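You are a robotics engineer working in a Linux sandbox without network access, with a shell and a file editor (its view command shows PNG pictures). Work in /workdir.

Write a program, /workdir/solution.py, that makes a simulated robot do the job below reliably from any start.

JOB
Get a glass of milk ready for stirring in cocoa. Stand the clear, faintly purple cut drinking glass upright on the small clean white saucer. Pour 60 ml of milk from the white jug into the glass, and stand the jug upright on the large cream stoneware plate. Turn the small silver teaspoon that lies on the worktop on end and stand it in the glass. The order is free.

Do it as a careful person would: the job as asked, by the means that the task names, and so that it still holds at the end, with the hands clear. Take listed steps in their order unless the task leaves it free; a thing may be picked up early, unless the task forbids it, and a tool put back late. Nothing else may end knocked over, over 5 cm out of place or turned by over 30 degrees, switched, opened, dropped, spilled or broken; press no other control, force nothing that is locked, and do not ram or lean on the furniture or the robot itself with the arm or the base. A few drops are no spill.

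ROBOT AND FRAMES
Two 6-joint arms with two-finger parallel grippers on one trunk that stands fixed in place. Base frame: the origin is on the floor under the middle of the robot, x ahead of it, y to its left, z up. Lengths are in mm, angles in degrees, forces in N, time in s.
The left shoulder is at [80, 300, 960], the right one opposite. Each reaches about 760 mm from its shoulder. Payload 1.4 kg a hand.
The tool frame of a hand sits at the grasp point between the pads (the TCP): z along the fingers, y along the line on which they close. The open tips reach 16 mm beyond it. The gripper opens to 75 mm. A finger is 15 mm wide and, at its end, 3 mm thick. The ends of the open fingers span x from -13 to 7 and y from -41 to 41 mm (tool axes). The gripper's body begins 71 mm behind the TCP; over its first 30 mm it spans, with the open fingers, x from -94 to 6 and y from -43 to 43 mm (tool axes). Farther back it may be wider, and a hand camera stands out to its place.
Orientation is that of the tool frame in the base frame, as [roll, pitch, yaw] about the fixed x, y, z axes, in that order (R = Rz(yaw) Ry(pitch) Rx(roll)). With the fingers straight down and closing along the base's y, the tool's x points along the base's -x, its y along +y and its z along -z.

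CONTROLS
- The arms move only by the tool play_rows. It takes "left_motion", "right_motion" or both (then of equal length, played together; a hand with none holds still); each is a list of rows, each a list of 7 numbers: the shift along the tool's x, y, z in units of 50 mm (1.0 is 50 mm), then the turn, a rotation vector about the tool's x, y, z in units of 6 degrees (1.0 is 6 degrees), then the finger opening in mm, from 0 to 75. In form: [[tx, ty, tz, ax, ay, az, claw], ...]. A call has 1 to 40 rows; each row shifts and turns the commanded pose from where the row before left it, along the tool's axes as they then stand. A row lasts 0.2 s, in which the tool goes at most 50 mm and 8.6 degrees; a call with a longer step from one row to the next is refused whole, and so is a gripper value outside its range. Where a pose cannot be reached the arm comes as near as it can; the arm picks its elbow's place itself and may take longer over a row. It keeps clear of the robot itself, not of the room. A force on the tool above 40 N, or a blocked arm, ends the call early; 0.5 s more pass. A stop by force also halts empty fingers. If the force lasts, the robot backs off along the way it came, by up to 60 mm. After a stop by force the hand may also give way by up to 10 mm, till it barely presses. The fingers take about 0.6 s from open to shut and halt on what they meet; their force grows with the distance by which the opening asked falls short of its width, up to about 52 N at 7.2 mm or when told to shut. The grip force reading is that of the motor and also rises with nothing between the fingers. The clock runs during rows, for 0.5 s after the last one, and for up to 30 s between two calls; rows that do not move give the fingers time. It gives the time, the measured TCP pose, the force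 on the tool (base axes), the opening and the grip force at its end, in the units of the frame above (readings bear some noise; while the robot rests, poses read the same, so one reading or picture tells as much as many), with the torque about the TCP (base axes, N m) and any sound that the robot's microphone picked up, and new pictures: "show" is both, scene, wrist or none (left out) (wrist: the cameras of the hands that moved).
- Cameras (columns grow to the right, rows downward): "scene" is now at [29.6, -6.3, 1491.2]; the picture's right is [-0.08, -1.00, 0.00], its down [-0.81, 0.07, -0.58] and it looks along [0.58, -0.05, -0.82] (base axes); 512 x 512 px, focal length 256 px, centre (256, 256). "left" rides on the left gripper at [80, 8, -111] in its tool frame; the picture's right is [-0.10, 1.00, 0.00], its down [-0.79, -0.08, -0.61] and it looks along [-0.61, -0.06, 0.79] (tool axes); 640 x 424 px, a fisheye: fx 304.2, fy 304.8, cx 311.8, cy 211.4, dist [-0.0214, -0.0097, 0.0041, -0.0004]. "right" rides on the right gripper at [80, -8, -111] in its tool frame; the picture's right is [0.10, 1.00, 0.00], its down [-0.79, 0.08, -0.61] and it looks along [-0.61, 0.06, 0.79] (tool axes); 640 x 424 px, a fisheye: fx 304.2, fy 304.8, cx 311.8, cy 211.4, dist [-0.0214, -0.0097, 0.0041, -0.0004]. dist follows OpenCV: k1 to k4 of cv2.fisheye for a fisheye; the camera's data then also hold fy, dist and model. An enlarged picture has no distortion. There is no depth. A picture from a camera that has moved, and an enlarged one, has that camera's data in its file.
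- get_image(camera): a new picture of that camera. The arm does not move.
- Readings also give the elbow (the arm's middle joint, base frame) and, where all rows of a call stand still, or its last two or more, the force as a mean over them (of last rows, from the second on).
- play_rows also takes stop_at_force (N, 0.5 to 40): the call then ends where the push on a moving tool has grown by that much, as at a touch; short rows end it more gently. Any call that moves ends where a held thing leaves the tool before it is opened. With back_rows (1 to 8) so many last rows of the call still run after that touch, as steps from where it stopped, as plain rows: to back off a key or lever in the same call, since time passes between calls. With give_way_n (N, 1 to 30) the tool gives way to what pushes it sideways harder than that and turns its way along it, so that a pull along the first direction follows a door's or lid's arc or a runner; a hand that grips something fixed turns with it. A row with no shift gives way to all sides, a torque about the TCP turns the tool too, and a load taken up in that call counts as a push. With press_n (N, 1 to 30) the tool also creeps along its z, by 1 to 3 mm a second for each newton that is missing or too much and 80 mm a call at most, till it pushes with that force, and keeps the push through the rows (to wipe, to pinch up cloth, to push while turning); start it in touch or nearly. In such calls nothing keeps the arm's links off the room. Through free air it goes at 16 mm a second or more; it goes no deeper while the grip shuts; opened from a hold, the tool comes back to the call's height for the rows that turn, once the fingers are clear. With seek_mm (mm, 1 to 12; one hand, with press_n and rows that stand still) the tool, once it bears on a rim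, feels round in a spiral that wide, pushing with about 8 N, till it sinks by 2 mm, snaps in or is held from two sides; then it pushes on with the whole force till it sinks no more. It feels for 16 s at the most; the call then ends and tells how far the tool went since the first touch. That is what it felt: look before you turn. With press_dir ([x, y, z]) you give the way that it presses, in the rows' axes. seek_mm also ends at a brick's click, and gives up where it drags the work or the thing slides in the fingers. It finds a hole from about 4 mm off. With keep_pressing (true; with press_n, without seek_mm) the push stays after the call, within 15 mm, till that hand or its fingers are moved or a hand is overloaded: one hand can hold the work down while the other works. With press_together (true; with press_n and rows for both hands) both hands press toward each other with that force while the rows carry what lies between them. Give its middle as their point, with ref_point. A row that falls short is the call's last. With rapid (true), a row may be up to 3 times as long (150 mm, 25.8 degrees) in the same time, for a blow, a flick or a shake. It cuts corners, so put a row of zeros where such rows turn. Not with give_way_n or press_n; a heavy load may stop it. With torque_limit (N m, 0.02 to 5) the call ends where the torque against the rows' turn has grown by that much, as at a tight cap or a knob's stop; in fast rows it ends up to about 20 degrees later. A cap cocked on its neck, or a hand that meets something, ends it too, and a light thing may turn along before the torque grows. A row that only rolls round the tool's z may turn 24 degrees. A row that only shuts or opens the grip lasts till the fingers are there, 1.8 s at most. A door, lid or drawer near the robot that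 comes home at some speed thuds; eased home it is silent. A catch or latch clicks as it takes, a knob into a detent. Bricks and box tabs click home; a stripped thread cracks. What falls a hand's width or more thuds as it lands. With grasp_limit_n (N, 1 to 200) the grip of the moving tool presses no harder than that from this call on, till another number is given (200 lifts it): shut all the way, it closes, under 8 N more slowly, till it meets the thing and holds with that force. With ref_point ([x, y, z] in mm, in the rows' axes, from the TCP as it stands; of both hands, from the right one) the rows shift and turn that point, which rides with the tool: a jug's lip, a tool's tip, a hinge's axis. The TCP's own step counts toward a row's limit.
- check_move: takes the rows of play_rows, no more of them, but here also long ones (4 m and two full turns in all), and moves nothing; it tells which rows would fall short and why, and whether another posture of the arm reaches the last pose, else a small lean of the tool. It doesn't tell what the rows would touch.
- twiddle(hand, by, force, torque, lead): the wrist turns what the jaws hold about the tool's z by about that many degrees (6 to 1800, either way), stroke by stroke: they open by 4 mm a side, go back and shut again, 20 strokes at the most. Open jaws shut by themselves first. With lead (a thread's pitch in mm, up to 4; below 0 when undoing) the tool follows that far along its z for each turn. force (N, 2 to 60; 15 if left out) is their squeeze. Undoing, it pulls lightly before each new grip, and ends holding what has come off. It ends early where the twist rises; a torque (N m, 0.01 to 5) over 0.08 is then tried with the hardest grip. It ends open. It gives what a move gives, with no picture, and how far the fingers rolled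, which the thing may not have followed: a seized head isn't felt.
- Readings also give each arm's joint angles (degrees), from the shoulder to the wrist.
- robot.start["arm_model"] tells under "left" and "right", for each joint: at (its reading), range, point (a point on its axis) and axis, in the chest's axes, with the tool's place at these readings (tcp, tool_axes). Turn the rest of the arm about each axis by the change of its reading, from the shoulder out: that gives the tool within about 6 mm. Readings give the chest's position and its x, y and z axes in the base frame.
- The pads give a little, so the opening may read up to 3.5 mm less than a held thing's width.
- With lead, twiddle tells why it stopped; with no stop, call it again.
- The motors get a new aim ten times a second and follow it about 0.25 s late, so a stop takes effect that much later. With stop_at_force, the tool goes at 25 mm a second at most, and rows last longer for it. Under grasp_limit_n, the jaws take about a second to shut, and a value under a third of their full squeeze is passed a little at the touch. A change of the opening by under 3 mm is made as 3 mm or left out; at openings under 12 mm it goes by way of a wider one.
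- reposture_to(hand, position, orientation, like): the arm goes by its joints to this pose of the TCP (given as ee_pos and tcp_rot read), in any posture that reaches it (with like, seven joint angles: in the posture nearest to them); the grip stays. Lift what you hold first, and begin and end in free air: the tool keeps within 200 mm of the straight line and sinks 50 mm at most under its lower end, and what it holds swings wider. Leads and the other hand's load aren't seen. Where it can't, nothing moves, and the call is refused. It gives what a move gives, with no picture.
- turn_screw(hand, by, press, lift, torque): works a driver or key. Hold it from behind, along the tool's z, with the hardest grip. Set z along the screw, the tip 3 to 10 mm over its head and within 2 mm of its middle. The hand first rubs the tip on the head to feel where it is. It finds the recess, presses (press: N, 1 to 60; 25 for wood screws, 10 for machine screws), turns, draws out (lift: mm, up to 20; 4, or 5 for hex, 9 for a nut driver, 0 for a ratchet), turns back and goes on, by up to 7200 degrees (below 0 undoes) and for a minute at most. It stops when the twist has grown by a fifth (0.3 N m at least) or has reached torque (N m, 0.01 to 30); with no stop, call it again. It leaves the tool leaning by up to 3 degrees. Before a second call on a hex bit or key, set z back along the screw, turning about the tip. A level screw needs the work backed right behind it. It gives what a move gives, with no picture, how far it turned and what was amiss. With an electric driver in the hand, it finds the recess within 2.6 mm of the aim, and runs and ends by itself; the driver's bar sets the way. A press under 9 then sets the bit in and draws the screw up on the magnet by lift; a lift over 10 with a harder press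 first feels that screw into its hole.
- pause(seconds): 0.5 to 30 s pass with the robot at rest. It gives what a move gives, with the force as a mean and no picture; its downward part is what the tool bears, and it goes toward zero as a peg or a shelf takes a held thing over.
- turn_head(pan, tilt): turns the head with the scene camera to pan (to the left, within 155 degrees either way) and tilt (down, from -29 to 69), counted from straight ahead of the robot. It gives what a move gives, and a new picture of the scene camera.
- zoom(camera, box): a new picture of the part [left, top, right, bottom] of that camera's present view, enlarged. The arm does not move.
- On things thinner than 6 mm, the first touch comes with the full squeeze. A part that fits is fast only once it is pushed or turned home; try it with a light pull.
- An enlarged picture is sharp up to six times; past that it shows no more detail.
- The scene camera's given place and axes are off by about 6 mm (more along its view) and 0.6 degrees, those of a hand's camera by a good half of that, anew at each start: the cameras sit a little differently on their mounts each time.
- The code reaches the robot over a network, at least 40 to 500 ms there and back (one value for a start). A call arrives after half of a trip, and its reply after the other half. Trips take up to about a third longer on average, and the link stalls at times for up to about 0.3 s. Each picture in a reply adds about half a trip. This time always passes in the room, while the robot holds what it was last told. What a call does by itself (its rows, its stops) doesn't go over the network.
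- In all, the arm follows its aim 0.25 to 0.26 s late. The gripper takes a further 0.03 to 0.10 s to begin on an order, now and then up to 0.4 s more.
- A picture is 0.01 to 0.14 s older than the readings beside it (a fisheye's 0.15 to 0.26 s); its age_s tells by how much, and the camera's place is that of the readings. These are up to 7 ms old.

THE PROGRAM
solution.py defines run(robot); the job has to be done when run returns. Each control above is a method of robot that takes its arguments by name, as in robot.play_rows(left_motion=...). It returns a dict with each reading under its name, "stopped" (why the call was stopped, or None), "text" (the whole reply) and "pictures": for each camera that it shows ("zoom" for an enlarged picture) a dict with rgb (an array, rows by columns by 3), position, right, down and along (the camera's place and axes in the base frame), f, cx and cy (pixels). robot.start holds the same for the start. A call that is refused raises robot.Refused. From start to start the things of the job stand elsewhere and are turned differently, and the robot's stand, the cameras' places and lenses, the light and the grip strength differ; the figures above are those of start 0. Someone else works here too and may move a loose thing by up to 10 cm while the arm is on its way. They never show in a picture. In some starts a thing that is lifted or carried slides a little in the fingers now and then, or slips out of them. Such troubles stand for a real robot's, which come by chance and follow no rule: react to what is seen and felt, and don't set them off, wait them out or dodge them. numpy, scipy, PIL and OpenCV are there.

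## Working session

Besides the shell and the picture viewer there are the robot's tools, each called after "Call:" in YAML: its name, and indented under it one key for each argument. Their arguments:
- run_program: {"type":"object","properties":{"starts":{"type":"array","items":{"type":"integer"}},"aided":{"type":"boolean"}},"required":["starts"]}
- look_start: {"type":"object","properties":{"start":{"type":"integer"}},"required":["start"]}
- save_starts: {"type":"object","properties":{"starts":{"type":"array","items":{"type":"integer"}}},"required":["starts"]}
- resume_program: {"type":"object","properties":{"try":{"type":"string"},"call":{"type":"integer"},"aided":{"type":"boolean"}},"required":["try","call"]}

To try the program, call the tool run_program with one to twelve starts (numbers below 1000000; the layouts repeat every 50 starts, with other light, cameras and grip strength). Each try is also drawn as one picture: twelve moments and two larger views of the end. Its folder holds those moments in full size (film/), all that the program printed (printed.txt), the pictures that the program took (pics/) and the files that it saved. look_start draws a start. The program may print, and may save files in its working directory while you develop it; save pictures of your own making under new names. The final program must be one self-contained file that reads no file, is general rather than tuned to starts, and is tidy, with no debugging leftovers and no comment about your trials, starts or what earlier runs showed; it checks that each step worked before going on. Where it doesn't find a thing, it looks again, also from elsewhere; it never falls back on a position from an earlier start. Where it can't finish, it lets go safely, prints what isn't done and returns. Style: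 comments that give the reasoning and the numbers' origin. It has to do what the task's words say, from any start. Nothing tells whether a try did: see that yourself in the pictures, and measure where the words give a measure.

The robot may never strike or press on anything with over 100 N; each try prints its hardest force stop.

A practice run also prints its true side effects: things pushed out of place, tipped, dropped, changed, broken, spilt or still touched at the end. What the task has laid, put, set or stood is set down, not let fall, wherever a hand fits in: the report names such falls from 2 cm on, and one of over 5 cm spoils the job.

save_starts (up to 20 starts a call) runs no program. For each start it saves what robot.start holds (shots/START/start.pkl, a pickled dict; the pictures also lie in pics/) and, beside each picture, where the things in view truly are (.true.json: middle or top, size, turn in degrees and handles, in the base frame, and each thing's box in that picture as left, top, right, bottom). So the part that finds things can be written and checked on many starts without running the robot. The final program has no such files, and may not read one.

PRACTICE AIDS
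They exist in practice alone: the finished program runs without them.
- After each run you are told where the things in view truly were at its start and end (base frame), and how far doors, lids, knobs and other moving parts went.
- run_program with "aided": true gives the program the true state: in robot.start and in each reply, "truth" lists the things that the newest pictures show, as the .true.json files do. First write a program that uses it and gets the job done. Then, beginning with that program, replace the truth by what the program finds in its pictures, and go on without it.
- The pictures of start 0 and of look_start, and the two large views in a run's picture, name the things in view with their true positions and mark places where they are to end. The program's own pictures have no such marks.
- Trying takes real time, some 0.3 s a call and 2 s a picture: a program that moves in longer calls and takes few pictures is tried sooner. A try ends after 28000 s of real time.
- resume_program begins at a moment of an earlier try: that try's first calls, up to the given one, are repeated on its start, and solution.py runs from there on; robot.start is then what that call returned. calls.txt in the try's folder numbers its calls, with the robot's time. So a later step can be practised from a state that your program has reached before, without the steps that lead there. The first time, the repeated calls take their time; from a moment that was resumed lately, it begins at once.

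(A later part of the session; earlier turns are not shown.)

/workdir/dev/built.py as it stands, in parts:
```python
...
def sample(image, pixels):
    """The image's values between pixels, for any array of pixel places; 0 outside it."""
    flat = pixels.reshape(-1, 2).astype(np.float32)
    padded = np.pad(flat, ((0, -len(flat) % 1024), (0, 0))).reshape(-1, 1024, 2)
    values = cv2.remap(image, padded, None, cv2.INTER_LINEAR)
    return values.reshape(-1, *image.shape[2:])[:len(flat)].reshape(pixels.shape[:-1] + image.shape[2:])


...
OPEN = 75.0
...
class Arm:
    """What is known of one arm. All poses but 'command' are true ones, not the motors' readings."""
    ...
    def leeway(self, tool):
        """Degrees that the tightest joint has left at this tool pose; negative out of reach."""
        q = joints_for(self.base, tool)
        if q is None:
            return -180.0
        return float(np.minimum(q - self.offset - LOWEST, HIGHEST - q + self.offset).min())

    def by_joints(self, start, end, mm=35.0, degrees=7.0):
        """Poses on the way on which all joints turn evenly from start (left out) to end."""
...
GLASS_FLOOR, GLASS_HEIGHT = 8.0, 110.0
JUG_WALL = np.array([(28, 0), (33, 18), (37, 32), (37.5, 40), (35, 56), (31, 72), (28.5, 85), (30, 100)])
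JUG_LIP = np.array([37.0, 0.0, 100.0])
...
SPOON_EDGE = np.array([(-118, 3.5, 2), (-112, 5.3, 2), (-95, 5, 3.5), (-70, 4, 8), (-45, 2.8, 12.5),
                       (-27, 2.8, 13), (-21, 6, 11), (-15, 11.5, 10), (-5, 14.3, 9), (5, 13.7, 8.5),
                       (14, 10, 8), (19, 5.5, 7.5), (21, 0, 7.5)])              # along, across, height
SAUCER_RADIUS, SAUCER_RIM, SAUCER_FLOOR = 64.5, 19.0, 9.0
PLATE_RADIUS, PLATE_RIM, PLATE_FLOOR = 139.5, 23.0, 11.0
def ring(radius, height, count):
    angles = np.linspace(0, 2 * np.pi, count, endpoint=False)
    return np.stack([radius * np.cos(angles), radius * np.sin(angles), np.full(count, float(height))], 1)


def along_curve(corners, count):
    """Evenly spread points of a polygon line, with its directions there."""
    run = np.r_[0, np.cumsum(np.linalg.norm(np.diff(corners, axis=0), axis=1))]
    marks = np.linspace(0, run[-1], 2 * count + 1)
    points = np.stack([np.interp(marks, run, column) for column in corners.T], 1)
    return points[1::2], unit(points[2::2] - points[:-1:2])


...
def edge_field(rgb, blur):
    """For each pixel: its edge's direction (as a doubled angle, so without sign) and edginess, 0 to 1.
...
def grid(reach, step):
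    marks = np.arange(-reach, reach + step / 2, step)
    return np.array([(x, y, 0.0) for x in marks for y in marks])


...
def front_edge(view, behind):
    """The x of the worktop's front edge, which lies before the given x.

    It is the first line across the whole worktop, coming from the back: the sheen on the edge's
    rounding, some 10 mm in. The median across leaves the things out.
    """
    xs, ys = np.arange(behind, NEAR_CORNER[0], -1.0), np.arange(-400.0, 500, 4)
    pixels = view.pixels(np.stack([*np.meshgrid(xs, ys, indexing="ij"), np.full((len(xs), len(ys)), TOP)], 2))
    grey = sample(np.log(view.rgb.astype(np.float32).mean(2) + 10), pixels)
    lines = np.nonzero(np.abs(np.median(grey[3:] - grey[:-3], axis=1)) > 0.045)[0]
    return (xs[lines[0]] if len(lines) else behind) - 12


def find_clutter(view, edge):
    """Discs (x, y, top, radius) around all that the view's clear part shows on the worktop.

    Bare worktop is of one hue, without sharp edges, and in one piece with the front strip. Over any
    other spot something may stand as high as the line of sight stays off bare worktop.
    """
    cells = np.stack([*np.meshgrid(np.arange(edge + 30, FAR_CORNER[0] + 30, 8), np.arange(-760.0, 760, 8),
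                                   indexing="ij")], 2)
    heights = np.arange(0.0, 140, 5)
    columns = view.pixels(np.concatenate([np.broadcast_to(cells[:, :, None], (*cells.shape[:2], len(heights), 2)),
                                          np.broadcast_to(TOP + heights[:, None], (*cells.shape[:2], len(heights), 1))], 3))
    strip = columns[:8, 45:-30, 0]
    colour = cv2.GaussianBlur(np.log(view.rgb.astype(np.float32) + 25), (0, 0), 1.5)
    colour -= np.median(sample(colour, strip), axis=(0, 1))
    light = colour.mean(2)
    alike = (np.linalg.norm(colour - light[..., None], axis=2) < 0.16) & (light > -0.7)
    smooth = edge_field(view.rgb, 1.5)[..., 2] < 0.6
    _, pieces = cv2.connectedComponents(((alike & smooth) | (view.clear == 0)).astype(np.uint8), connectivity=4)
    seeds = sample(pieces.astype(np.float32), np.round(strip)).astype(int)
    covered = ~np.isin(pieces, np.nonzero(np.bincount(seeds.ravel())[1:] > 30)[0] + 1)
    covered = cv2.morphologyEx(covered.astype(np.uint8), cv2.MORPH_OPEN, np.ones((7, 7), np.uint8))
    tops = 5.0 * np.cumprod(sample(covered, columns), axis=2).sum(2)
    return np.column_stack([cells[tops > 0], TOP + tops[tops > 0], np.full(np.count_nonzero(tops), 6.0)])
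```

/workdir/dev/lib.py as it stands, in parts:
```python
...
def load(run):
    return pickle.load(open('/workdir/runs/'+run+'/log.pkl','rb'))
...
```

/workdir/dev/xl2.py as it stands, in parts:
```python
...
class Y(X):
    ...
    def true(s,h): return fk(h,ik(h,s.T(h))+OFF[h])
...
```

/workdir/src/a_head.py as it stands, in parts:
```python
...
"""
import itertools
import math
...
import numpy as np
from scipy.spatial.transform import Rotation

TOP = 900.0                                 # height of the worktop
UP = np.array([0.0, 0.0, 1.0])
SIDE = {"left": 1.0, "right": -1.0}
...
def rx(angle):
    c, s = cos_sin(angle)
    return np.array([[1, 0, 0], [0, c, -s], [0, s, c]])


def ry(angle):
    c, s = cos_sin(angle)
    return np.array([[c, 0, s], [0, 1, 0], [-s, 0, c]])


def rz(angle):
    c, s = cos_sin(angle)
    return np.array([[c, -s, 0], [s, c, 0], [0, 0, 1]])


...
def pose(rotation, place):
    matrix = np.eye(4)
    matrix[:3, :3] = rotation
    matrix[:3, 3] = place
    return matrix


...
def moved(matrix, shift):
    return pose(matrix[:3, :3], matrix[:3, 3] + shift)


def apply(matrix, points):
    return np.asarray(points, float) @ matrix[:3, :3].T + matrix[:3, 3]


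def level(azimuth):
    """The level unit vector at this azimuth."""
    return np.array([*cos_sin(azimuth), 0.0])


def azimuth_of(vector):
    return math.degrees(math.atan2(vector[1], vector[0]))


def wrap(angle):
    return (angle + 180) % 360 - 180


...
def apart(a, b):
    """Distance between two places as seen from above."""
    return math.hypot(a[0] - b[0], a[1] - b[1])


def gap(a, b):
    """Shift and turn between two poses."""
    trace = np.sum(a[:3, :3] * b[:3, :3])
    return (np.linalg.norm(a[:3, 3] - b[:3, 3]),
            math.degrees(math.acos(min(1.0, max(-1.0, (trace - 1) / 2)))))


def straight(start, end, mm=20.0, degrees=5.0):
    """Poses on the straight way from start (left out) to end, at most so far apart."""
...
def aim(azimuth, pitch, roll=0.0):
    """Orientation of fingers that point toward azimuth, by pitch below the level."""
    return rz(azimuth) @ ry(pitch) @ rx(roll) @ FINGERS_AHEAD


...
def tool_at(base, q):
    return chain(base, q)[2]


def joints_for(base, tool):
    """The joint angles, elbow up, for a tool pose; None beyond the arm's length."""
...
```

View /workdir/v/a.png

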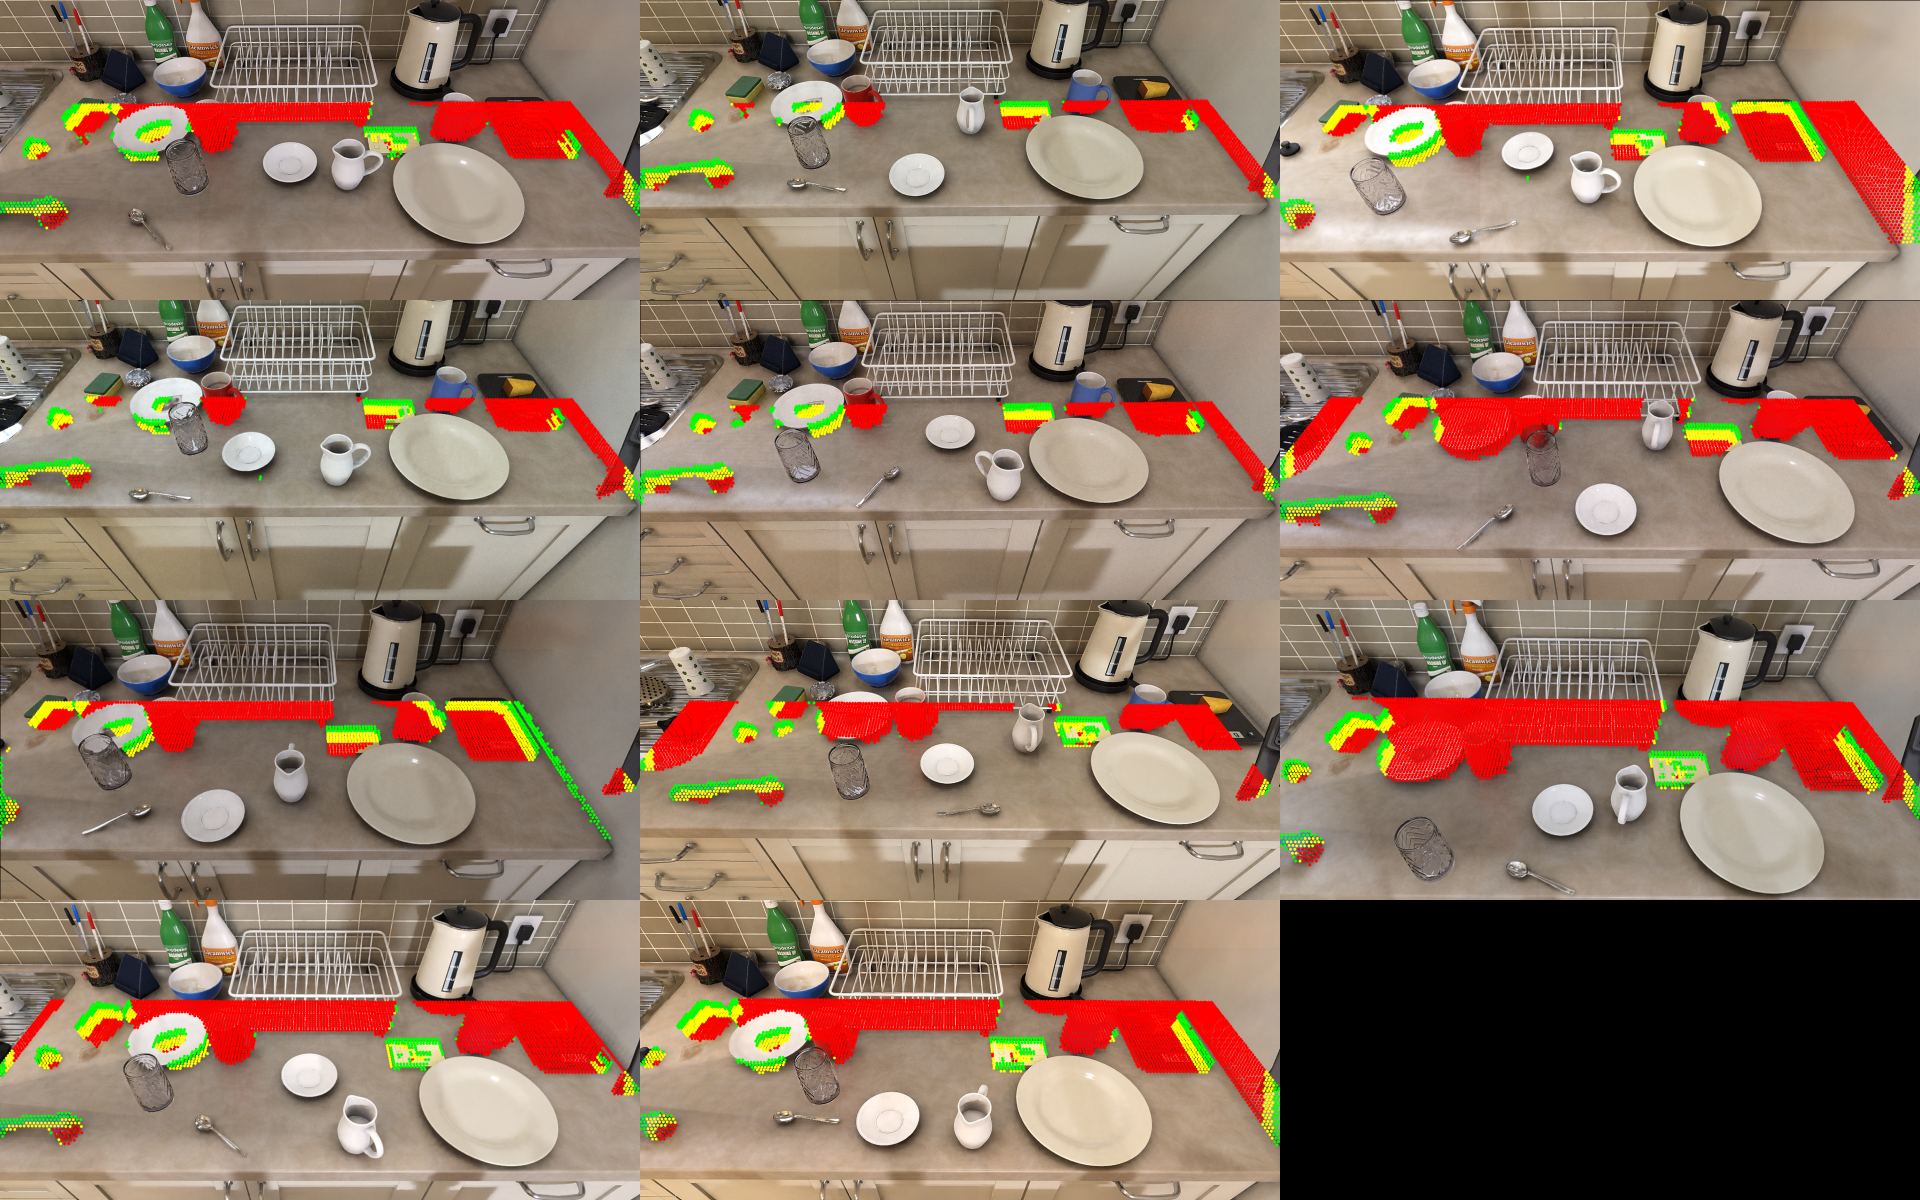

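```bash
cd /workdir; cat > src/e_room.py <<'E'


# ------------------------------------------------------------------------------------------------
# The room: what stands where, and what is in the way
# ------------------------------------------------------------------------------------------------
# Everything is enclosed in upright discs. For a thing, in its own frame: x, y, bottom, top, radius.

BULK = {"glass": [(0, 0, 0, GLASS_HEIGHT, 38)],
        "jug": [(0, 0, 0, 101, 38), (-50, 0, 25, 95, 13), (-67, 0, 38, 90, 11)],
        "spoon": [(0, 0, 0, 13, 21)] + [(x, 0, 0, 15, 11) for x in (-30, -50, -70, -90, -110)],
        "saucer": [(0, 0, 0, SAUCER_RIM, SAUCER_RADIUS)],
        "plate": [(0, 0, 0, PLATE_RIM, PLATE_RADIUS)]}
SPOON_IN_GLASS = (0, 0, 100, 145, 48)       # its handle may lean over the rim at any side
DISHES = {"saucer": (SAUCER_RADIUS, SAUCER_FLOOR), "plate": (PLATE_RADIUS, PLATE_FLOOR)}
NEAR, FAR = np.array([250.0, -620.0]), np.array([830.0, 620.0])     # corners of the arms' range


def lattice(xs, ys, zs):
    return np.stack(np.meshgrid(xs, ys, zs, indexing="ij"), 3).astype(float)


def front_edge(view, behind):
    """The x of the worktop's front edge, which lies before the given x.

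    It is the first line across the whole worktop, coming from the back: the sheen on the edge's
    rounding, some 12 mm in. The median across leaves the things out.
    """
    xs = np.arange(behind, NEAR[0], -1.0)
    pixels = view.pixels(lattice(xs, np.arange(-400, 500, 4), [TOP])[:, :, 0])
    grey = sample(np.log(view.rgb.astype(np.float32).mean(2) + 10), pixels)
    lines = np.nonzero(np.abs(np.median(grey[3:] - grey[:-3], axis=1)) > 0.045)[0]
    return (xs[lines[0]] if len(lines) else behind) - 12


def find_clutter(view, edge):
    """Discs (x, y, top, radius) around all that the view's clear part shows on the worktop.

    Bare worktop is of one hue, without sharp edges, and in one piece with its front strip. On any
    other spot something may stand, as high as the line of sight stays off bare worktop.
    """
    points = lattice(np.arange(edge + 30, FAR[0], 12), np.arange(-756, 757, 12), TOP + np.arange(0, 140, 5))
    pixels = view.pixels(points)
    strip = pixels[:6, 35:-20, 0]
    colour = cv2.GaussianBlur(np.log(view.rgb.astype(np.float32) + 25), (0, 0), 1.5)
    colour -= np.median(sample(colour, strip), axis=(0, 1))
    light = colour.mean(2)
    alike = (np.linalg.norm(colour - light[..., None], axis=2) < 0.16) & (light > -0.7)
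    smooth = edge_field(view.rgb, 1.5)[..., 2] < 0.6
    pieces = cv2.connectedComponents(view.clear * (alike & smooth), connectivity=4)[1]
    votes = np.bincount(sample(pieces.astype(np.float32), np.round(strip)).astype(int).ravel())
    covered = view.clear * ~np.isin(pieces, np.nonzero(votes[1:] > 15)[0] + 1)
    covered = cv2.morphologyEx(covered, cv2.MORPH_OPEN, np.ones((7, 7), np.uint8))      # specks
    heights = 5.0 * np.cumprod(sample(covered, pixels), axis=2).sum(2)
    return np.insert(points[:, :, 0] + UP * heights[..., None], 3, 8, axis=2)[heights > 0]


class Room:
    def __init__(self):
        self.things = {}                    # name: frame; the spoon only while it lies about
        self.spoon_in_glass = False
        self.edge = NEAR[0]
        self.clutter = np.zeros((0, 4))

    def place(self, name):
        return self.things[name][:3, 3]

    def support(self, place):
        """The height at which a glass, jug or spoon stands at this place."""
        for dish, (radius, floor) in DISHES.items():
            if dish in self.things and apart(place, self.place(dish)) < radius - 15:
                return TOP + floor
        return TOP

    def bulk(self, name):
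        return np.array(BULK[name] + [SPOON_IN_GLASS] * (name == "glass" and self.spoon_in_glass), float)

    def hide(self, view, name):
        """Leave a thing out of a view."""
        for x, y, bottom, top, radius in self.bulk(name):
            rings = np.concatenate([ring(radius + 6, height, 16) for height in (bottom - 3, top + 3)])
            view.hide(apply(self.things[name], rings + [x, y, 0]))

    def obstacles(self, *without):
        """Discs (x, y, top, radius) around everything; the worktop is one with a huge radius."""
        discs = [self.clutter] * ("clutter" not in without)
        discs += [[(self.edge + 1e6, 0, TOP, 1e6)]] * ("worktop" not in without)
        for name, frame in self.things.items():
            if name not in without:
                bulk = self.bulk(name)
                discs.append(np.column_stack([apply(frame, bulk[:, [0, 1, 3]]), bulk[:, 4]]))
        return np.concatenate(discs)

    def set_clutter(self, discs):
        """Its heights are upper bounds, which are plainly too high right beside a known thing."""
        known = self.obstacles("clutter", "worktop")
        self.clutter = discs[(cdist(discs[:, :2], known[:, :2]) - known[:, 3]).min(1) > 24]


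def needed_lift(discs, obstacles, margin):
    """How far moving discs (pose, disc; x, y, bottom, radius) have to rise to clear the obstacles.

    The margin, one number or one for each pose, is kept both beside and above them.
    """
    margin = np.broadcast_to(np.reshape(margin, (-1, 1)), discs.shape[:2]).ravel()
    flat = discs.reshape(-1, 4)
    reach = obstacles[:, 3:] + flat[:, 3].max() + margin.max()
    near = obstacles[((obstacles[:, :2] + reach > flat[:, :2].min(0))
                      & (obstacles[:, :2] - reach < flat[:, :2].max(0))).all(1)
                     & (obstacles[:, 2] + margin.max() > flat[:, 2].min())]
    beside = cdist(flat[:, :2], near[:, :2]) - near[:, 3] < (flat[:, 3] + margin)[:, None]
    tops = np.where(beside, near[:, 2], -np.inf).max(1, initial=-np.inf)
    return np.maximum(tops + margin - flat[:, 2], 0).reshape(discs.shape[:2]).max(1)


def discs_at(frames, parts):
    """The discs of parts (x, y, z, radius, depth of its bottom below z) that ride in these frames."""
    frames = np.asarray(frames)
    places = parts[:, :3] @ frames[:, :3, :3].transpose(0, 2, 1) + frames[:, None, :3, 3]
    return np.concatenate([places - UP * parts[:, 4:], np.broadcast_to(parts[:, 3:4], (*places.shape[:2], 1))], 2)


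def hand_parts(opening):
    """Balls that enclose the fingers, the gripper's body, its camera and the wrist (tool frame)."""
    balls = [(80, 0, -111, 24), (40, 0, -120, 22), (-44, 0, -135, 42), (-44, 0, -190, 40)]
    for side in (1, -1):
        balls += [(x, side * (opening / 2 + out), z, radius) for x, out, z, radius
                  in ((-2, 2, 10, 7), (-3, 5, -9, 10), (-5, 10, -31, 15), (-6, 12, -55, 18))]
        balls += [(x, side * 22, -93, 27) for x in (-18, -70)]
    return np.array([(*ball, ball[3]) for ball in balls], float)
E
sed -i 's/^from scipy.spatial.transform import Rotation/from scipy.spatial.distance import cdist\nfrom scipy.spatial.transform import Rotation/' src/a_head.py
cat dev/e7.py dev/e8.py | head -70
```

```text
def run(robot):
    x=Z(robot); h='left'
    def down(az,p,tilt=0):  # fingers down, tool x toward az
        return pose(rz(az+180)@ry(90+tilt)@TOOL0,p)
    def sp():
        x.call('get_image',camera='scene'); t=x.truth('teaspoon',x.log[-1][2]); print('   spoon',t and {k:t[k] for k in('centre','yaw','tilt','foot_top_z')}); return t
    try:
        for k in SIDE: x.mv(k,pose(aim(0,65),x.goal[k][:3,3]+[-20,0,220]))
        t=x.truth('teaspoon'); c=np.array(t['centre'],float); c[2]=900; yaw=t['yaw']; g=np.array(x.truth('drinking glass')['centre'],float); g[2]=900
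        # side view
        x.mv(h,pose(aim(yaw-90,35),c-40*unit(yaw-90)+[0,0,120]),joint=True)
        r=x.mv(h,pose(aim(yaw-90,35),c-40*unit(yaw-90)+[0,0,35]),show='wrist'); x.zoom_at(c+[0,0,7],170,'left',r['pictures']['left'],tag='side')
        x.mv(h,shift(x.goal[h],[0,0,100]))
        A=down(yaw+180,c+[0,0,16])
        r=x.mv(h,shift(A,[0,0,70]),joint=True,grip=35,show='wrist')
        x.mv(h,shift(A,[0,0,12]),settle=2,mm=15)
        x.mv(h,shift(A,[0,0,-2]),mm=5,show='wrist')
        x.shut(h,0,grasp_limit_n=200,show='wrist')
        x.mv(h,shift(A,[0,0,20]),mm=8,show='wrist'); sp()
        B=down(120,[420,331,916]); x.mv(h,shift(B,[0,0,20]),joint=True,settle=1); x.mv(h,B,mm=5); x.shut(h,35); x.mv(h,shift(B,[0,0,70])); t=sp()
        c=np.array(t['centre'],float); c[2]=900; yaw=t['yaw']
        A=down(yaw,c-50*unit(yaw)+[0,0,16])
        x.mv(h,shift(A,[0,0,70]),joint=True,show='wrist')
        x.mv(h,shift(A,[0,0,12]),settle=2,mm=15)
        x.mv(h,shift(A,[0,0,-2]),mm=5,show='wrist')
        x.shut(h,0,show='wrist')
        x.mv(h,shift(A,[0,0,30]),mm=8,show='wrist'); sp()
        x.mv(h,shift(A,[-20,0,170]))
        G=pose(aim(-4,0),g+[-13,0,130])
        x.mv(h,shift(G,[-60,0,130]),joint=True); x.mv(h,shift(G,[0,0,125]),settle=2,show='wrist'); sp()
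        x.mv(h,G,mm=12,settle=1,show='both'); sp()
        x.shut(h,30,show='wrist'); x.mv(h,shift(G,[-70,0,20]),show='both'); sp()
    finally: x.save()
def run(robot):
    x=Z(robot,'012_start23',27); h='left'
    def sp():
        x.call('get_image',camera='scene'); t=x.truth('teaspoon',x.log[-1][2]); print('   spoon',t and {k:t[k] for k in('centre','yaw','tilt','foot_top_z')}); return t
    try:
        g=np.array([562,268,900.])
        x.mv(h,shift(x.goal[h],[-30,0,60]))
        x.mv(h,pose(aim(0,45),[380,330,1080]),joint=True)
        G=pose(aim(-4,0),g+[-13,0,130])
        x.mv(h,shift(G,[-60,0,130]),joint=True); x.mv(h,shift(G,[0,0,125]),settle=2,show='wrist'); sp()
        x.mv(h,G,mm=12,settle=1,show='both'); sp()
        x.shut(h,30,show='wrist'); x.mv(h,shift(G,[-70,0,20]),show='both'); sp()
    finally: x.save()
```

```bash
cd /workdir; cat > src/f_plan.py <<'E'


# ------------------------------------------------------------------------------------------------
# Planning
# ------------------------------------------------------------------------------------------------
# A grip is the tool's pose in the thing's frame. Choices come as (cost, choice); a cost of 1 is
# about one mild drawback. The fingers slope down, so that the camera under them clears the worktop.

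# The glass is taken 20 mm under its rim, where it is narrowest and hangs steady.
GLASS_GRIPS = [(abs(pitch - 35) / 12, pose(aim(azimuth, pitch), [0, 0, 90]))
               for pitch in (35, 27, 43, 20, 50, 12) for azimuth in range(0, 360, 12)]


def jug_grip(azimuth, pitch):
    """The jug is taken by its neck: its thin handle would pivot between the fingers."""
    return pose(aim(azimuth, pitch), [0, 0, 87])


# From behind, the fingers pass over the handle or, the flatter they are, on both sides of it.
JUG_GRIPS = [(abs(pitch - 38) / 12 + (azimuth > 90) / 2, jug_grip(azimuth, pitch))
             for pitch, spread in ((38, 45), (46, 45), (29, 30), (20, 15), (12, 0))
             for azimuth in (*range(-spread, spread + 1, 15), *range(135, 226, 15))]
# Held so, the jug tips by about the wrist's roll, and no finger is under the spout.
POURING_GRIP = jug_grip(-45, 38)


def spoon_grip(along, azimuth, tilt, lean):
    """A pinch from above whose fingertips, 16 mm beyond the TCP, just rest on the worktop."""
    rotation = rx(lean) @ aim(azimuth, 90 + tilt)
    return pose(rotation, [along, 0, 0] - (18 + 0.1 * abs(tilt)) * rotation[:, 2])


# Pinched 20 mm from its end, the spoon reaches the glass's floor with the fingers above the rim.
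STANDING_GRIPS = [(abs(lean) / 8, spoon_grip(-98, 180, 0, lean)) for lean in (0, 10, -10)]
SHIFTING_GRIPS = [(abs(tilt) / 15 + abs(lean) / 10, spoon_grip(-50, azimuth, tilt, lean))
                  for azimuth in (0, 180) for tilt in (0, 15, -15, 30, -30, 42, -42)
                  for lean in (0, 12, -12, 24, -24)]

Handling = collections.namedtuple("Handling", "approach opening squeeze widths weight balance")
# The length of the straight approach, the opening for it, the grip's force, the widths that it may
# then read, the weight (N), and where that acts in the thing's frame.
HANDLING = {"glass": Handling(110, OPEN, 30, (62, 73), 2.5, (0, 0, 45)),
            "jug": Handling(110, OPEN, 50, (53, 67), 2.5, (0, 0, 40)),
            "spoon": Handling(50, 32, 200, (2, 14), 0.2, (-35, 0, 7))}
SPOON_ABOVE = 122.0         # its tip then hangs 20 mm over the rim
MOST_TILT = 100.0           # the jug is then all but empty, and the hand comes down to the rim

Move = collections.namedtuple("Move", "cost hand name grip target")
Pouring = collections.namedtuple("Pouring", "cost azimuth watch")


def backed(tool, distance):
    return moved(tool, -distance * tool[:3, 2])


def cheapest(choices):
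    choices = [choice for choice in choices if choice and choice[0] < math.inf]
    return min(choices, key=lambda choice: choice[0], default=None)


def tipped_jug(glass, azimuth, tilt):
    """The jug's frame when it is tipped toward azimuth over the glass at this place.

    The lip comes to 10 mm before the glass's middle while the jug tips to 35 degrees, when even a
    well filled one does not run yet. It is 15 mm over the rim, or as much more as keeps the belly
    12 mm off the rim.
    """
    back = np.interp(tilt, [0, 35], [66, 10])
    front = np.insert(JUG_WALL, 1, 0, axis=1)
    front[-1] = JUG_LIP
    outline = (along_curve(front, 100)[0] - JUG_LIP) @ ry(tilt).T
    beside = np.maximum(back - outline[:, 0] - 35, 0)
    height = np.where(beside < 12, np.sqrt(np.maximum(12 ** 2 - beside ** 2, 0)) - outline[:, 2], 0).max()
    lip = glass + UP * max(GLASS_HEIGHT + max(height, 15), np.interp(tilt, [0, 35], [138, 125]))
    rotation = rz(azimuth) @ ry(tilt)
    return pose(rotation, lip - back * level(azimuth) - rotation @ JUG_LIP)


class Planner:
    """Chooses hands, grips, places and ways. It moves nothing."""

    def __init__(self, arms, room):
        self.arms, self.room = arms, room

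    def reach_cost(self, hand, poses):
        """Nothing while all joints stay 20 degrees inside their ranges; endless under 3."""
        least = 20.0
        for tool in poses:
            least = min(least, self.arms[hand].leeway(tool))
            if least < 3:
                return math.inf
        return 2 * ((20 - least) / 17) ** 2

    def stance_cost(self, hand, poses, opening, obstacles):
        """The same, and dearer with anything within 25 mm of the hand; endless within 7."""
        cost = self.reach_cost(hand, poses)
        if cost == math.inf:
            return cost
        discs = discs_at(poses, hand_parts(opening))
        for margin, extra in ((25, 0), (15, 1), (7, 3)):
            if not needed_lift(discs, obstacles, margin).any():
                return cost + extra
        return math.inf

    def grip_cost(self, hand, name, tool, obstacles):
        handling = HANDLING[name]
        poses = [backed(tool, share * handling.approach) for share in (0, 0.5, 1)]
        return self.stance_cost(hand, poses, handling.opening, obstacles)

    def picks(self, name, grips, hands):
        """The grips that can be taken now: cost, hand and grip, the best first."""
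        obstacles = self.room.obstacles(name, "worktop")
        picks = [(cost + self.grip_cost(hand, name, self.room.things[name] @ grip, obstacles), hand, grip)
                 for hand in hands for cost, grip in grips]
        return sorted((pick for pick in picks if pick[0] < math.inf), key=lambda pick: pick[0])

    def free_way(self, hand, end, held=None):
        """The way of an empty hand, or one with these held parts, and how deep it cuts into things.

        All joints turn evenly; where something is in between, the shoulder first swings the arm up.
        """
        arm = self.arms[hand]
        parts = hand_parts(arm.opening) if held is None else np.concatenate([hand_parts(arm.opening), held])
        obstacles = self.room.obstacles(*["spoon"] * (held is not None))
        ways = []
        for swings in ((0, 0), (0, 10), (10, 0), (12, 12), (0, 25), (25, 0), (25, 25), (45, 45)):
            stops = [tool_at(arm.base, joints_for(arm.base, tool) - [0, swing, 0, 0, 0, 0])
                     for tool, swing in zip((arm.goal, end), swings)]
            stops = [arm.goal, *(stop for stop, swing in zip(stops, swings) if swing), end]
            way = [tool for a, b in zip(stops, stops[1:]) for tool in arm.by_joints(a, b)]
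            # The ends lie near things on purpose, so the margin grows from there on to 25 mm.
            places = np.array(way)[:, :3, 3]
            from_ends = cdist(places, [arm.goal[:3, 3], end[:3, 3]]).min(1)
            depth = needed_lift(discs_at(way, parts), obstacles, np.minimum(0.25 * from_ends, 25)).max()
            ways.append((depth, way))
            if depth == 0:
                break
        return cheapest(ways)

    def carry_way(self, hand, name, grip, start, end):
        """Cost and tool poses for carrying a thing upright, from above start to above end.

        It passes 14 mm over whatever is beneath, so that little harm is done should it slip, and
        round high things rather than over them.
        """
        bulk = self.room.bulk(name)
        parts = np.column_stack([bulk[:, [0, 1, 2, 4]], np.full(len(bulk), 10.0 * (name == "spoon"))])
        fingers = hand_parts(HANDLING[name].widths[1])
        obstacles = self.room.obstacles(name)
        shift, angle = gap(start, end)
        ways = []
        for detour in (0, 50, -50, 100, -100, 160, -160):
            length = math.hypot(shift, 2.3 * detour)
            frames = np.array([start, *straight(start, end, 16 * max(shift, 1) / max(length, 1), 4)])
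            bow = detour * np.sin(np.linspace(0, np.pi, len(frames)))
            frames[:, :3, 3] += bow[:, None] * np.cross(UP, level(azimuth_of(end[:3, 3] - start[:3, 3])))
            if frames[:, 0, 3].min() < min(start[0, 3], end[0, 3], self.room.edge + 50) - 1:
                continue
            discs = np.concatenate([discs_at(frames, parts), discs_at(frames @ grip, fingers)], 1)
            lift = needed_lift(discs, obstacles, 14)
            lift = (lift - 12 * np.abs(np.subtract.outer(*[range(len(lift))] * 2))).max(1)      # ramps
            way = [moved(frame, UP * rise) @ grip for frame, rise in zip(frames, lift)]
            close_calls = np.maximum(needed_lift(discs, obstacles, 28) - lift, 0).mean()
            ways.append((self.reach_cost(hand, way) + length / 300 + angle / 180 + lift.mean() / 20
                         + lift.max() / 40 + close_calls / 30, way))
        return cheapest(ways)

    def move(self, name, grips, targets, hands=tuple(SIDE)):
        """The best way to take a thing by one of these grips to one of these frames, or None."""
        obstacles = self.room.obstacles(name, "worktop")
        moves = [Move(cost + extra + self.grip_cost(hand, name, target @ grip, obstacles), hand, name, grip, target)
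                 for cost, hand, grip in self.picks(name, grips, hands)[:40] for extra, target in targets]
        carried = []
        for move in sorted(moves, key=lambda move: move.cost)[:150]:
            if move.cost == math.inf or len(carried) == 10:
                break
            way = self.carry_way(move.hand, name, move.grip, self.room.things[name], move.target)
            if way:
                carried.append(move._replace(cost=move.cost + way[0]))
        return cheapest(carried)

    def spot_cost(self, name, frame, roomy):
        """For setting a thing down on the worktop: endless within 20 mm of another, nothing if roomy."""
        bulk = self.room.bulk(name)
        places, others = apply(frame, bulk[:, :3]), self.room.obstacles(name, "worktop")
        space = (cdist(places[:, :2], others[:, :2]) - others[:, 3] - bulk[:, 4:]).min()
        if space < 20 or (places[:, 0] - bulk[:, 4]).min() < self.room.edge + 20:
            return math.inf
        return 2 * max(0.0, 1 - space / roomy) ** 2

    def glass_to(self, place):
        return self.move("glass", GLASS_GRIPS, [(0, pose(rz(yaw), place)) for yaw in range(-120, 121, 12)])

    def jug_to_plate(self):
        """The jug in the plate's middle, or as near to it as the arm reaches."""
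        return self.move("jug", JUG_GRIPS, self.plate_places(), ["right"])

    def plate_places(self):
        middle = self.room.place("plate") + UP * PLATE_FLOOR
        inward = level(azimuth_of(self.arms["right"].base - middle))
        return [(off / 15, pose(rz(yaw), middle + off * inward)) for off in (0, 25, 50) for yaw in range(0, 360, 15)]

    def turn_jug(self):
        """A move that leaves the jug out of the way, turned as well for the pouring grip as can be."""
        def misfit(frame):
            azimuth = azimuth_of((frame @ POURING_GRIP)[:3, 2])
            turned = abs(wrap(azimuth - azimuth_of(frame[:3, 3] - self.arms["right"].base) - 10))
            return turned / 20 + min(self.grip_cost("right", "jug", frame @ POURING_GRIP, obstacles), 6)

        obstacles = self.room.obstacles("jug", "worktop")
        targets = [(cost / 3 + misfit(frame), frame) for cost, frame in self.plate_places()]
        return self.move("jug", JUG_GRIPS, targets, ["right"])

    def pouring(self, glass):
        """How the right hand pours into a glass at this place while the left one watches, or None."""
        obstacles = self.room.obstacles("jug", "glass", "worktop")
        radial = azimuth_of(glass - self.arms["right"].base)
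        tipping = cheapest(
            (self.stance_cost("right", [tipped_jug(glass, azimuth, tilt) @ POURING_GRIP
                                        for tilt in (MOST_TILT - 5, 0, 35, 65)], 60, obstacles), azimuth)
            for azimuth in radial + np.arange(60, 121, 10))
        watching = tipping and self.watch(glass)
        return watching and Pouring(tipping[0] + watching[0], tipping[1], watching[1])

    def watch(self, glass):
        """Cost and pose for the left camera to look at the milk's level, edge-on from its own height."""
        obstacles, low_ones = self.room.obstacles("glass"), self.room.obstacles("glass", "worktop")
        choices = []
        for azimuth, distance in itertools.product(range(-75, -14, 10), (235, 270, 210, 305)):
            eye = glass + UP * 21 - distance * level(azimuth)
            sight = np.array([[(*(glass - run * level(azimuth))[:2], glass[2] + 3, 30)
                               for run in range(40, distance, 25)]])
            if not needed_lift(sight, low_ones, 0).any():
                tool = pose(aim(azimuth, 22), eye - aim(azimuth, 22) @ [80, 8, -111])
                choices.append((self.stance_cost("left", [tool], OPEN, obstacles) + abs(distance - 235) / 70
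                                + abs(azimuth + 45) / 60, tool))
        return cheapest(choices)

    def pour(self):
        """The pouring, and the move that brings the jug to its beginning; or None."""
        pouring = self.pouring(self.room.place("glass"))
        move = pouring and self.move("jug", [(0, POURING_GRIP)],
                                     [(0, tipped_jug(self.room.place("glass"), pouring.azimuth, 0))], ["right"])
        return move and (pouring, move)

    def glass_for_pouring(self):
        """A move of the glass to a free spot near the front where it can be poured into, or None."""
        spots = []
        for place in lattice(self.room.edge + np.arange(62, 230, 22), range(-220, 200, 22), [TOP]).reshape(-1, 3):
            cost = self.spot_cost("glass", pose(np.eye(3), place), 90)
            pouring = cost < math.inf and self.pouring(place)
            if pouring:
                spots.append((cost + pouring.cost + place[0] / -400, place))
        stands = self.room.things["glass"]
        for _, place in sorted(spots, key=lambda spot: spot[0])[:12]:
            self.room.things["glass"] = pose(np.eye(3), place)
            works = self.pour()
            self.room.things["glass"] = stands
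            move = works and self.glass_to(place)
            if move:
                return move
        return None

    def spoon_to_glass(self):
        """The spoon hanging in the glass with its tip 3 mm over the floor, or None."""
        obstacles = self.room.obstacles("spoon", "glass")
        origin = self.room.place("glass") + UP * (GLASS_FLOOR + 3 + SPOON_EDGE[-1, 0])
        moves = []
        for (cost, hand, grip), yaw in itertools.product(self.picks("spoon", STANDING_GRIPS, SIDE), range(0, 360, 10)):
            rotation = rz(yaw) @ ry(90)
            target = pose(rotation, origin - 7 * rotation[:, 2])
            tool = target @ grip
            poses = [moved(tool, UP * SPOON_ABOVE), tool, moved(backed(tool, 75), UP * 20)]
            aside = abs(wrap(azimuth_of(tool[:3, 2]) - azimuth_of(origin - self.arms[hand].base)))
            moves.append(Move(cost + self.stance_cost(hand, poses, 32, obstacles) + aside / 60,
                              hand, "spoon", grip, target))
        return cheapest(moves)

    def shift_spoon(self):
        """A move that lays the spoon in front of the left arm, turned so that its end can be pinched."""
        obstacles = self.room.obstacles("spoon", "worktop")
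        targets = []
        for middle in lattice(self.room.edge + np.arange(45, 170, 30), range(150, 451, 50), [TOP]).reshape(-1, 3):
            for yaw in range(0, 360, 20):
                frame = pose(rz(yaw), middle + 49 * level(yaw))
                cost = self.spot_cost("spoon", frame, 100)
                if cost < math.inf and gap(frame, self.room.things["spoon"])[0] > 20:
                    pinch = min(extra + self.grip_cost("left", "spoon", frame @ grip, obstacles)
                                for extra, grip in STANDING_GRIPS)
                    targets.append((cost + min(pinch, 8 + abs(wrap(yaw - 180)) / 30)
                                    + apart(middle, self.room.place("spoon")) / 300, frame))
        return self.move("spoon", SHIFTING_GRIPS, sorted(targets, key=lambda target: target[0])[:200])
E
sed -i 's/^import itertools/import collections\nimport itertools/' src/a_head.py
cat > dev/tp.py <<'E'
# offline planning test on the known layouts
from lib import *
import json,os
def layout(i):
    t={x['name']:x for x in json.load(open(f'/workdir/shots/{i}/pics/000_scene.true.json'))['things']}
    s=pickle.load(open(f'/workdir/shots/{i}/start.pkl','rb')); T={}
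    for k,n in dict(glass='drinking glass',saucer='saucer',jug='milk jug',plate='large stoneware plate',spoon='teaspoon').items():
        c=np.array(t[n]['centre'][:2]+[900.]); y=t[n]['yaw'] if k in('jug','spoon') else 0
        if k=='jug': c=c-20*level(y); y=wrap(y+180)
        if k=='spoon': c=c+49*level(y)
        T[k]=pose(rz(y),c)
    return s,T
def clutter(p):
    C=[]
    for (x,y),r,h in (((175,562),45,130),((212,740),100,60),((167,110),50,60),((195,-60),45,130),((-50,900),30,50),((-50,980),30,50),((225,-265),100,100)):
        for d in grid(r,12):
            if np.hypot(d[0],d[1])<=r: C.append((p[0]+x+d[0],p[1]+y+d[1],900+h,8))
    for y in range(170,520,12): C.append((p[0]+268,p[1]+y,1040,8))
    return np.array(C,float)
def desc(m,R):
    F=R.things[m.name];b=np.array([60,300*SIDE[m.hand],0]);t0=F@m.grip;t1=m.target@m.grip
    f=lambda t:'%d/%d'%(wrap(azimuth_of(t[:3,2])-azimuth_of(t[:3,3]-b)),np.degrees(np.arcsin(-t[2,2])))
    return '%s%s[%.1f %s>%s @%d,%d]'%(m.name[0],m.hand[0].upper(),m.cost,f(t0),f(t1),*m.target[:2,3])
def sim(i,rng=None):
    s,T=layout(i);R=Room();R.things=T;R.edge=T['plate'][0,3]-150+4;C=clutter(T['plate'][:3,3])
    if rng is not None:
        for _ in range(100):
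            n=rng.choice(list(T)); old=T[n]; T[n]=moved(old,rng.uniform(50,100)*level(rng.uniform(0,360)))@pose(rz(rng.uniform(-30,30)*(n in('jug','spoon'))),0)
            R.clutter=C; e=R.edge; R.edge-=20+20*(n=='plate')
            ok=Planner({},R).spot_cost(n,T[n],50)<9; R.edge=e
            if ok: break
            T[n]=old
        o='%s>%d,%d '%(n,*T[n][:2,3])
    else: o=''
    R.set_clutter(C)
    P=Planner({h:Arm(h,s) for h in SIDE},R);poured=False;t=time.time()
    on=lambda n,d,r:apart(R.place(n),R.place(d))<r
    for step in range(12):
        if not poured:
            p=on('jug','plate',70) and P.pour()
            if p:
                o+='POUR[%.1f %.1f az%d w%d] '%(p[0].cost,p[1].cost,p[0].azimuth,azimuth_of(p[0].watch[:3,2]));poured=True;continue
            if not on('jug','plate',70) or not P.picks('jug',[(0,POURING_GRIP)],['right']): m=P.turn_jug()
            else: m=P.glass_for_pouring() or P.shift_spoon()
        elif not R.spoon_in_glass: m=P.spoon_to_glass() or P.shift_spoon()
        elif not on('glass','saucer',10): m=P.glass_to(R.place('saucer')+UP*9)
        else: return o+'OK %.0fs'%(time.time()-t)
        if not m: return o+'FAIL'
        o+=desc(m,R)+' '
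        if m.name=='spoon' and m.target[2,3]>920: R.spoon_in_glass=True;del R.things['spoon']
        else: R.things[m.name]=m.target if m.name!='glass' else pose(np.eye(3),m.target[:3,3])
    return o+'LOOP'
if __name__=='__main__':
    a,b=int(sys.argv[1]),int(sys.argv[2])
    for i in range(a,b): print(i,sim(i%40,np.random.default_rng(i) if i>=40 else None),flush=True)
E
cd dev; python -c "import lib"; export OMP_NUM_THREADS=1; (python tp.py 0 10 > /tmp/a.txt 2>&1 &) ; sleep 1; python tp.py 10 20 >/tmp/b.txt 2>&1; sleep 5; cat /tmp/a.txt /tmp/b.txt
```

```text
0 jR[3.8 -13/38>15/38 @530,-430] gL[4.3 2/35>26/35 @446,-176] POUR[0.0 3.6 az97 w-45] sL[4.8 44/75>-65/75 @437,151] sL[0.4 108/90>0/0 @450,-181] gL[3.0 -21/35>-37/35 @521,-19] OK 1s
1 jR[3.8 -18/38>4/38 @430,-330] gL[3.7 -3/35>49/35 @368,-66] POUR[0.0 4.2 az117 w-45] sL[0.2 93/90>0/0 @372,-71] gL[2.9 49/35>27/35 @480,80] OK 1s
2 FAIL
3 jR[6.5 30/38>-41/38 @530,-330] gL[2.5 9/35>40/35 @490,-66] POUR[0.0 2.8 az108 w-45] sL[5.0 62/78>-9/78 @437,348] sL[0.5 -92/90>0/0 @495,-70] gL[3.9 40/26>1/26 @671,9] OK 2s
4 jR[3.7 -7/38>6/38 @530,-230] gL[3.6 -19/35>35/35 @446,22] POUR[0.0 2.9 az119 w-45] sL[2.4 37/79>-4/0 @450,16] gL[3.0 35/35>12/35 @660,167] OK 1s
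5 jR[5.9 -24/38>-49/38 @480,-380] gL[3.9 0/35>47/35 @440,-110] POUR[0.0 3.2 az106 w-45] sL[0.8 -58/90>-2/0 @444,-115] gL[2.9 47/35>25/35 @506,90] OK 1s
6 jR[16.1 42/38>-47/38 @530,-280] jR[5.0 27/38>-47/38 @530,-280] gL[3.5 -9/35>36/35 @490,-22] POUR[0.0 2.8 az112 w-45] sL[4.7 9/75>-60/75 @483,257] sL[0.6 113/90>-3/0 @495,-26] gL[2.9 36/35>18/35 @630,105] OK 1s
7 jR[4.1 27/38>18/38 @630,-330] gL[4.1 0/35>16/35 @546,-110] POUR[0.1 2.8 az101 w-45] sL[1.3 -2/79>0/0 @550,-115] gL[3.0 -7/35>-33/35 @639,153] OK 1s
8 jR[14.0 49/38>-41/38 @630,-330] jR[5.7 -11/38>-41/38 @605,-328] gL[3.8 -5/35>16/35 @546,-110] POUR[0.1 2.8 az101 w-45] sL[6.7 16/70>-31/70 @567,151] sL[1.5 16/79>0/0 @552,-113] FAIL
9 jR[16.3 36/38>-41/38 @530,-330] jR[5.3 33/38>-41/38 @530,-330] gL[3.7 0/35>42/35 @490,-88] POUR[0.0 2.7 az106 w-45] sL[4.1 48/79>2/0 @494,-93] gL[3.0 42/35>24/35 @578,62] OK 1s
10 jR[3.9 -34/38>38/38 @580,-380] gL[3.9 0/35>22/35 @496,-154] POUR[0.0 2.9 az98 w-45] sL[6.5 -39/59>-61/59 @487,101] sL[1.3 113/90>-3/0 @500,-159] gL[3.8 -25/26>-21/26 @653,8] OK 1s
11 jR[5.0 -27/29>45/29 @530,-430] gL[3.7 -39/35>-9/35 @468,-198] POUR[0.0 3.3 az94 w-45] sL[4.3 -30/75>-65/75 @437,151] sL[0.6 108/90>10/0 @473,-202] gL[2.9 -9/35>-21/35 @473,-32] OK 1s
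12 jR[3.9 -37/38>3/38 @530,-330] gL[3.7 5/35>40/35 @490,-66] POUR[0.0 2.9 az108 w-45] sL[1.3 30/79>0/0 @494,-71] gL[3.0 40/35>20/35 @556,113] OK 1s
13 jR[4.3 50/38>3/38 @530,-330] gL[3.7 9/35>41/35 @468,-66] POUR[0.0 3.0 az109 w-45] sL[1.3 14/79>2/0 @472,-71] gL[2.9 41/35>22/35 @580,80] OK 1s
14 jR[3.8 -39/38>40/38 @480,-380] gL[3.5 7/35>38/35 @418,-132] POUR[0.0 3.8 az105 w-45] sL[1.3 -36/90>0/0 @422,-137] gL[3.0 -33/35>-40/35 @542,7] OK 1s
15 jR[6.5 4/38>-40/38 @480,-330] gL[2.7 8/35>43/35 @440,-66] POUR[0.0 3.0 az111 w-45] sL[0.9 74/90>4/0 @445,-70] gL[2.9 43/35>25/35 @597,48] OK 1s
16 jR[4.0 -36/38>35/38 @480,-230] gL[3.6 -13/35>37/35 @418,22] POUR[0.0 2.9 az121 w-45] sL[1.2 38/90>-2/0 @423,17] gL[2.9 37/35>17/35 @549,145] OK 1s
17 jR[6.6 43/38>-41/38 @530,-330] gL[4.0 2/35>46/35 @446,-110] POUR[0.0 3.0 az106 w-45] sL[6.1 9/75>60/75 @434,257] sL[1.5 -35/79>-3/0 @451,-114] gL[2.9 46/35>28/35 @485,65] OK 1s
18 jR[6.3 7/38>-53/38 @530,-230] gL[3.9 -15/35>35/35 @446,22] POUR[0.0 2.8 az119 w-45] sL[1.1 95/90>-4/0 @451,17] gL[3.0 35/35>14/35 @462,195] OK 1s
19 jR[6.4 -46/38>48/38 @605,-328] gL[4.2 -7/35>16/35 @546,-110] POUR[0.1 2.9 az101 w-45] sL[6.9 -30/70>-56/70 @537,298] sL[1.4 2/79>0/0 @550,-115] gL[3.0 -7/35>-19/35 @656,118] OK 1s
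```

```bash
cd /workdir/dev; cat > t12.py <<'E'
from tp import *
s,T=layout(8);A={h:Arm(h,s) for h in SIDE};a=A['left']
for z in (990,1000,1025):
  print(z,[(p,max([r for r in range(500,800,2) if a.leeway(pose(aim(0,p),[60+r,300,z]))>=3]),min([r for r in range(200,800,4) if a.leeway(pose(aim(0,p),[60+r,300,z]))>=3])) for p in (0,5,10,12,15,20,27,35,43,50)])
for r in (690,700,710,720,730,740): print(r,joints_for(a.base,pose(aim(0,12),[60+r,300,1000])))
E
python t12.py; python - <<'E'
import pickle
s=pickle.load(open('/workdir/shots/0/start.pkl','rb'));print(s['arm_model']['left'] if 'arm_model' in s else s.keys())
E
ls ../runs/013_start23/film ../runs/013_start23/pics
```

```text
990 [(0, 770, 328), (5, 760, 284), (10, 750, 224), (12, 746, 216), (15, 738, 204), (20, 722, 200), (27, 696, 200), (35, 664, 200), (43, 628, 200), (50, 594, 200)]
1000 [(0, 768, 312), (5, 758, 232), (10, 748, 220), (12, 742, 212), (15, 734, 200), (20, 718, 200), (27, 692, 200), (35, 660, 200), (43, 622, 200), (50, 588, 200)]
1025 [(0, 762, 236), (5, 754, 224), (10, 740, 204), (12, 736, 200), (15, 726, 200), (20, 710, 200), (27, 682, 200), (35, 648, 200), (43, 608, 200), (50, 574, 200)]
690 [  0.    47.86  65.98 -11.84   0.     0.  ]
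700 [ 0.   50.67 60.91 -9.58  0.    0.  ]
710 [ 0.   53.76 55.26 -7.01  0.    0.  ]
720 [ 0.   57.26 48.73 -3.99  0.    0.  ]
730 [ 0.   61.48 40.71 -0.19  0.    0.  ]
740 [ 0.   67.49 29.    5.51  0.    0.  ]
{'at': [-0.23, 7.92, 0.0, 118.34, 53.48, 90.35, -0.17], 'range': [[-148.0, 173.0], [-88.0, 118.0], [0.0, 0.0], [2.0, 175.0], [-88.0, 88.0], [2.0, 178.0], [-118.0, 118.0]], 'point': [[60.0, 300.0, -40.9], [80.0, 300.1, 0.0], [80.0, 300.1, 0.0], [116.4, 300.2, 261.5], [349.4, 301.1, 165.0], [389.2, 301.3, 91.2], [349.9, 301.4, 55.7]], 'axis': [[0.0, 0.0, -1.0], [-0.004, 1.0, 0.0], [0.0, 0.0, 0.0], [-0.004, 1.0, 0.0], [-0.004, 1.0, 0.0], [1.0, 0.004, 0.0046], [-0.0046, -0.0062, 1.0]], 'slides': [False, False, False, False, False, False, False], 'tcp': [306.5, 302.2, -75.5], 'tool_axes': [[-1.0, -0.001, -0.0046], [-0.001, 1.0, 0.0062], [0.0046, 0.0062, -1.0]]}
../runs/013_start23/film:
00_0s.png
01_8s.png
02_22s.png
03_29s.png
04_42s.png
05_47s.png
06_62s.png
07_62s.png
08_65s.png
09_66s.png
10_68s.png
11_69s.png

../runs/013_start23/pics:
034_left.json
034_left.png
039_left.json
039_left.png
043_scene.json
043_scene.png
044_left.json
044_left.png
044_scene.json
044_scene.png
046_scene.json
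046_scene.png
047_left.json
047_left.png
048_left.json
048_left.png
048_scene.json
048_scene.png
049_scene.json
049_scene.png
```

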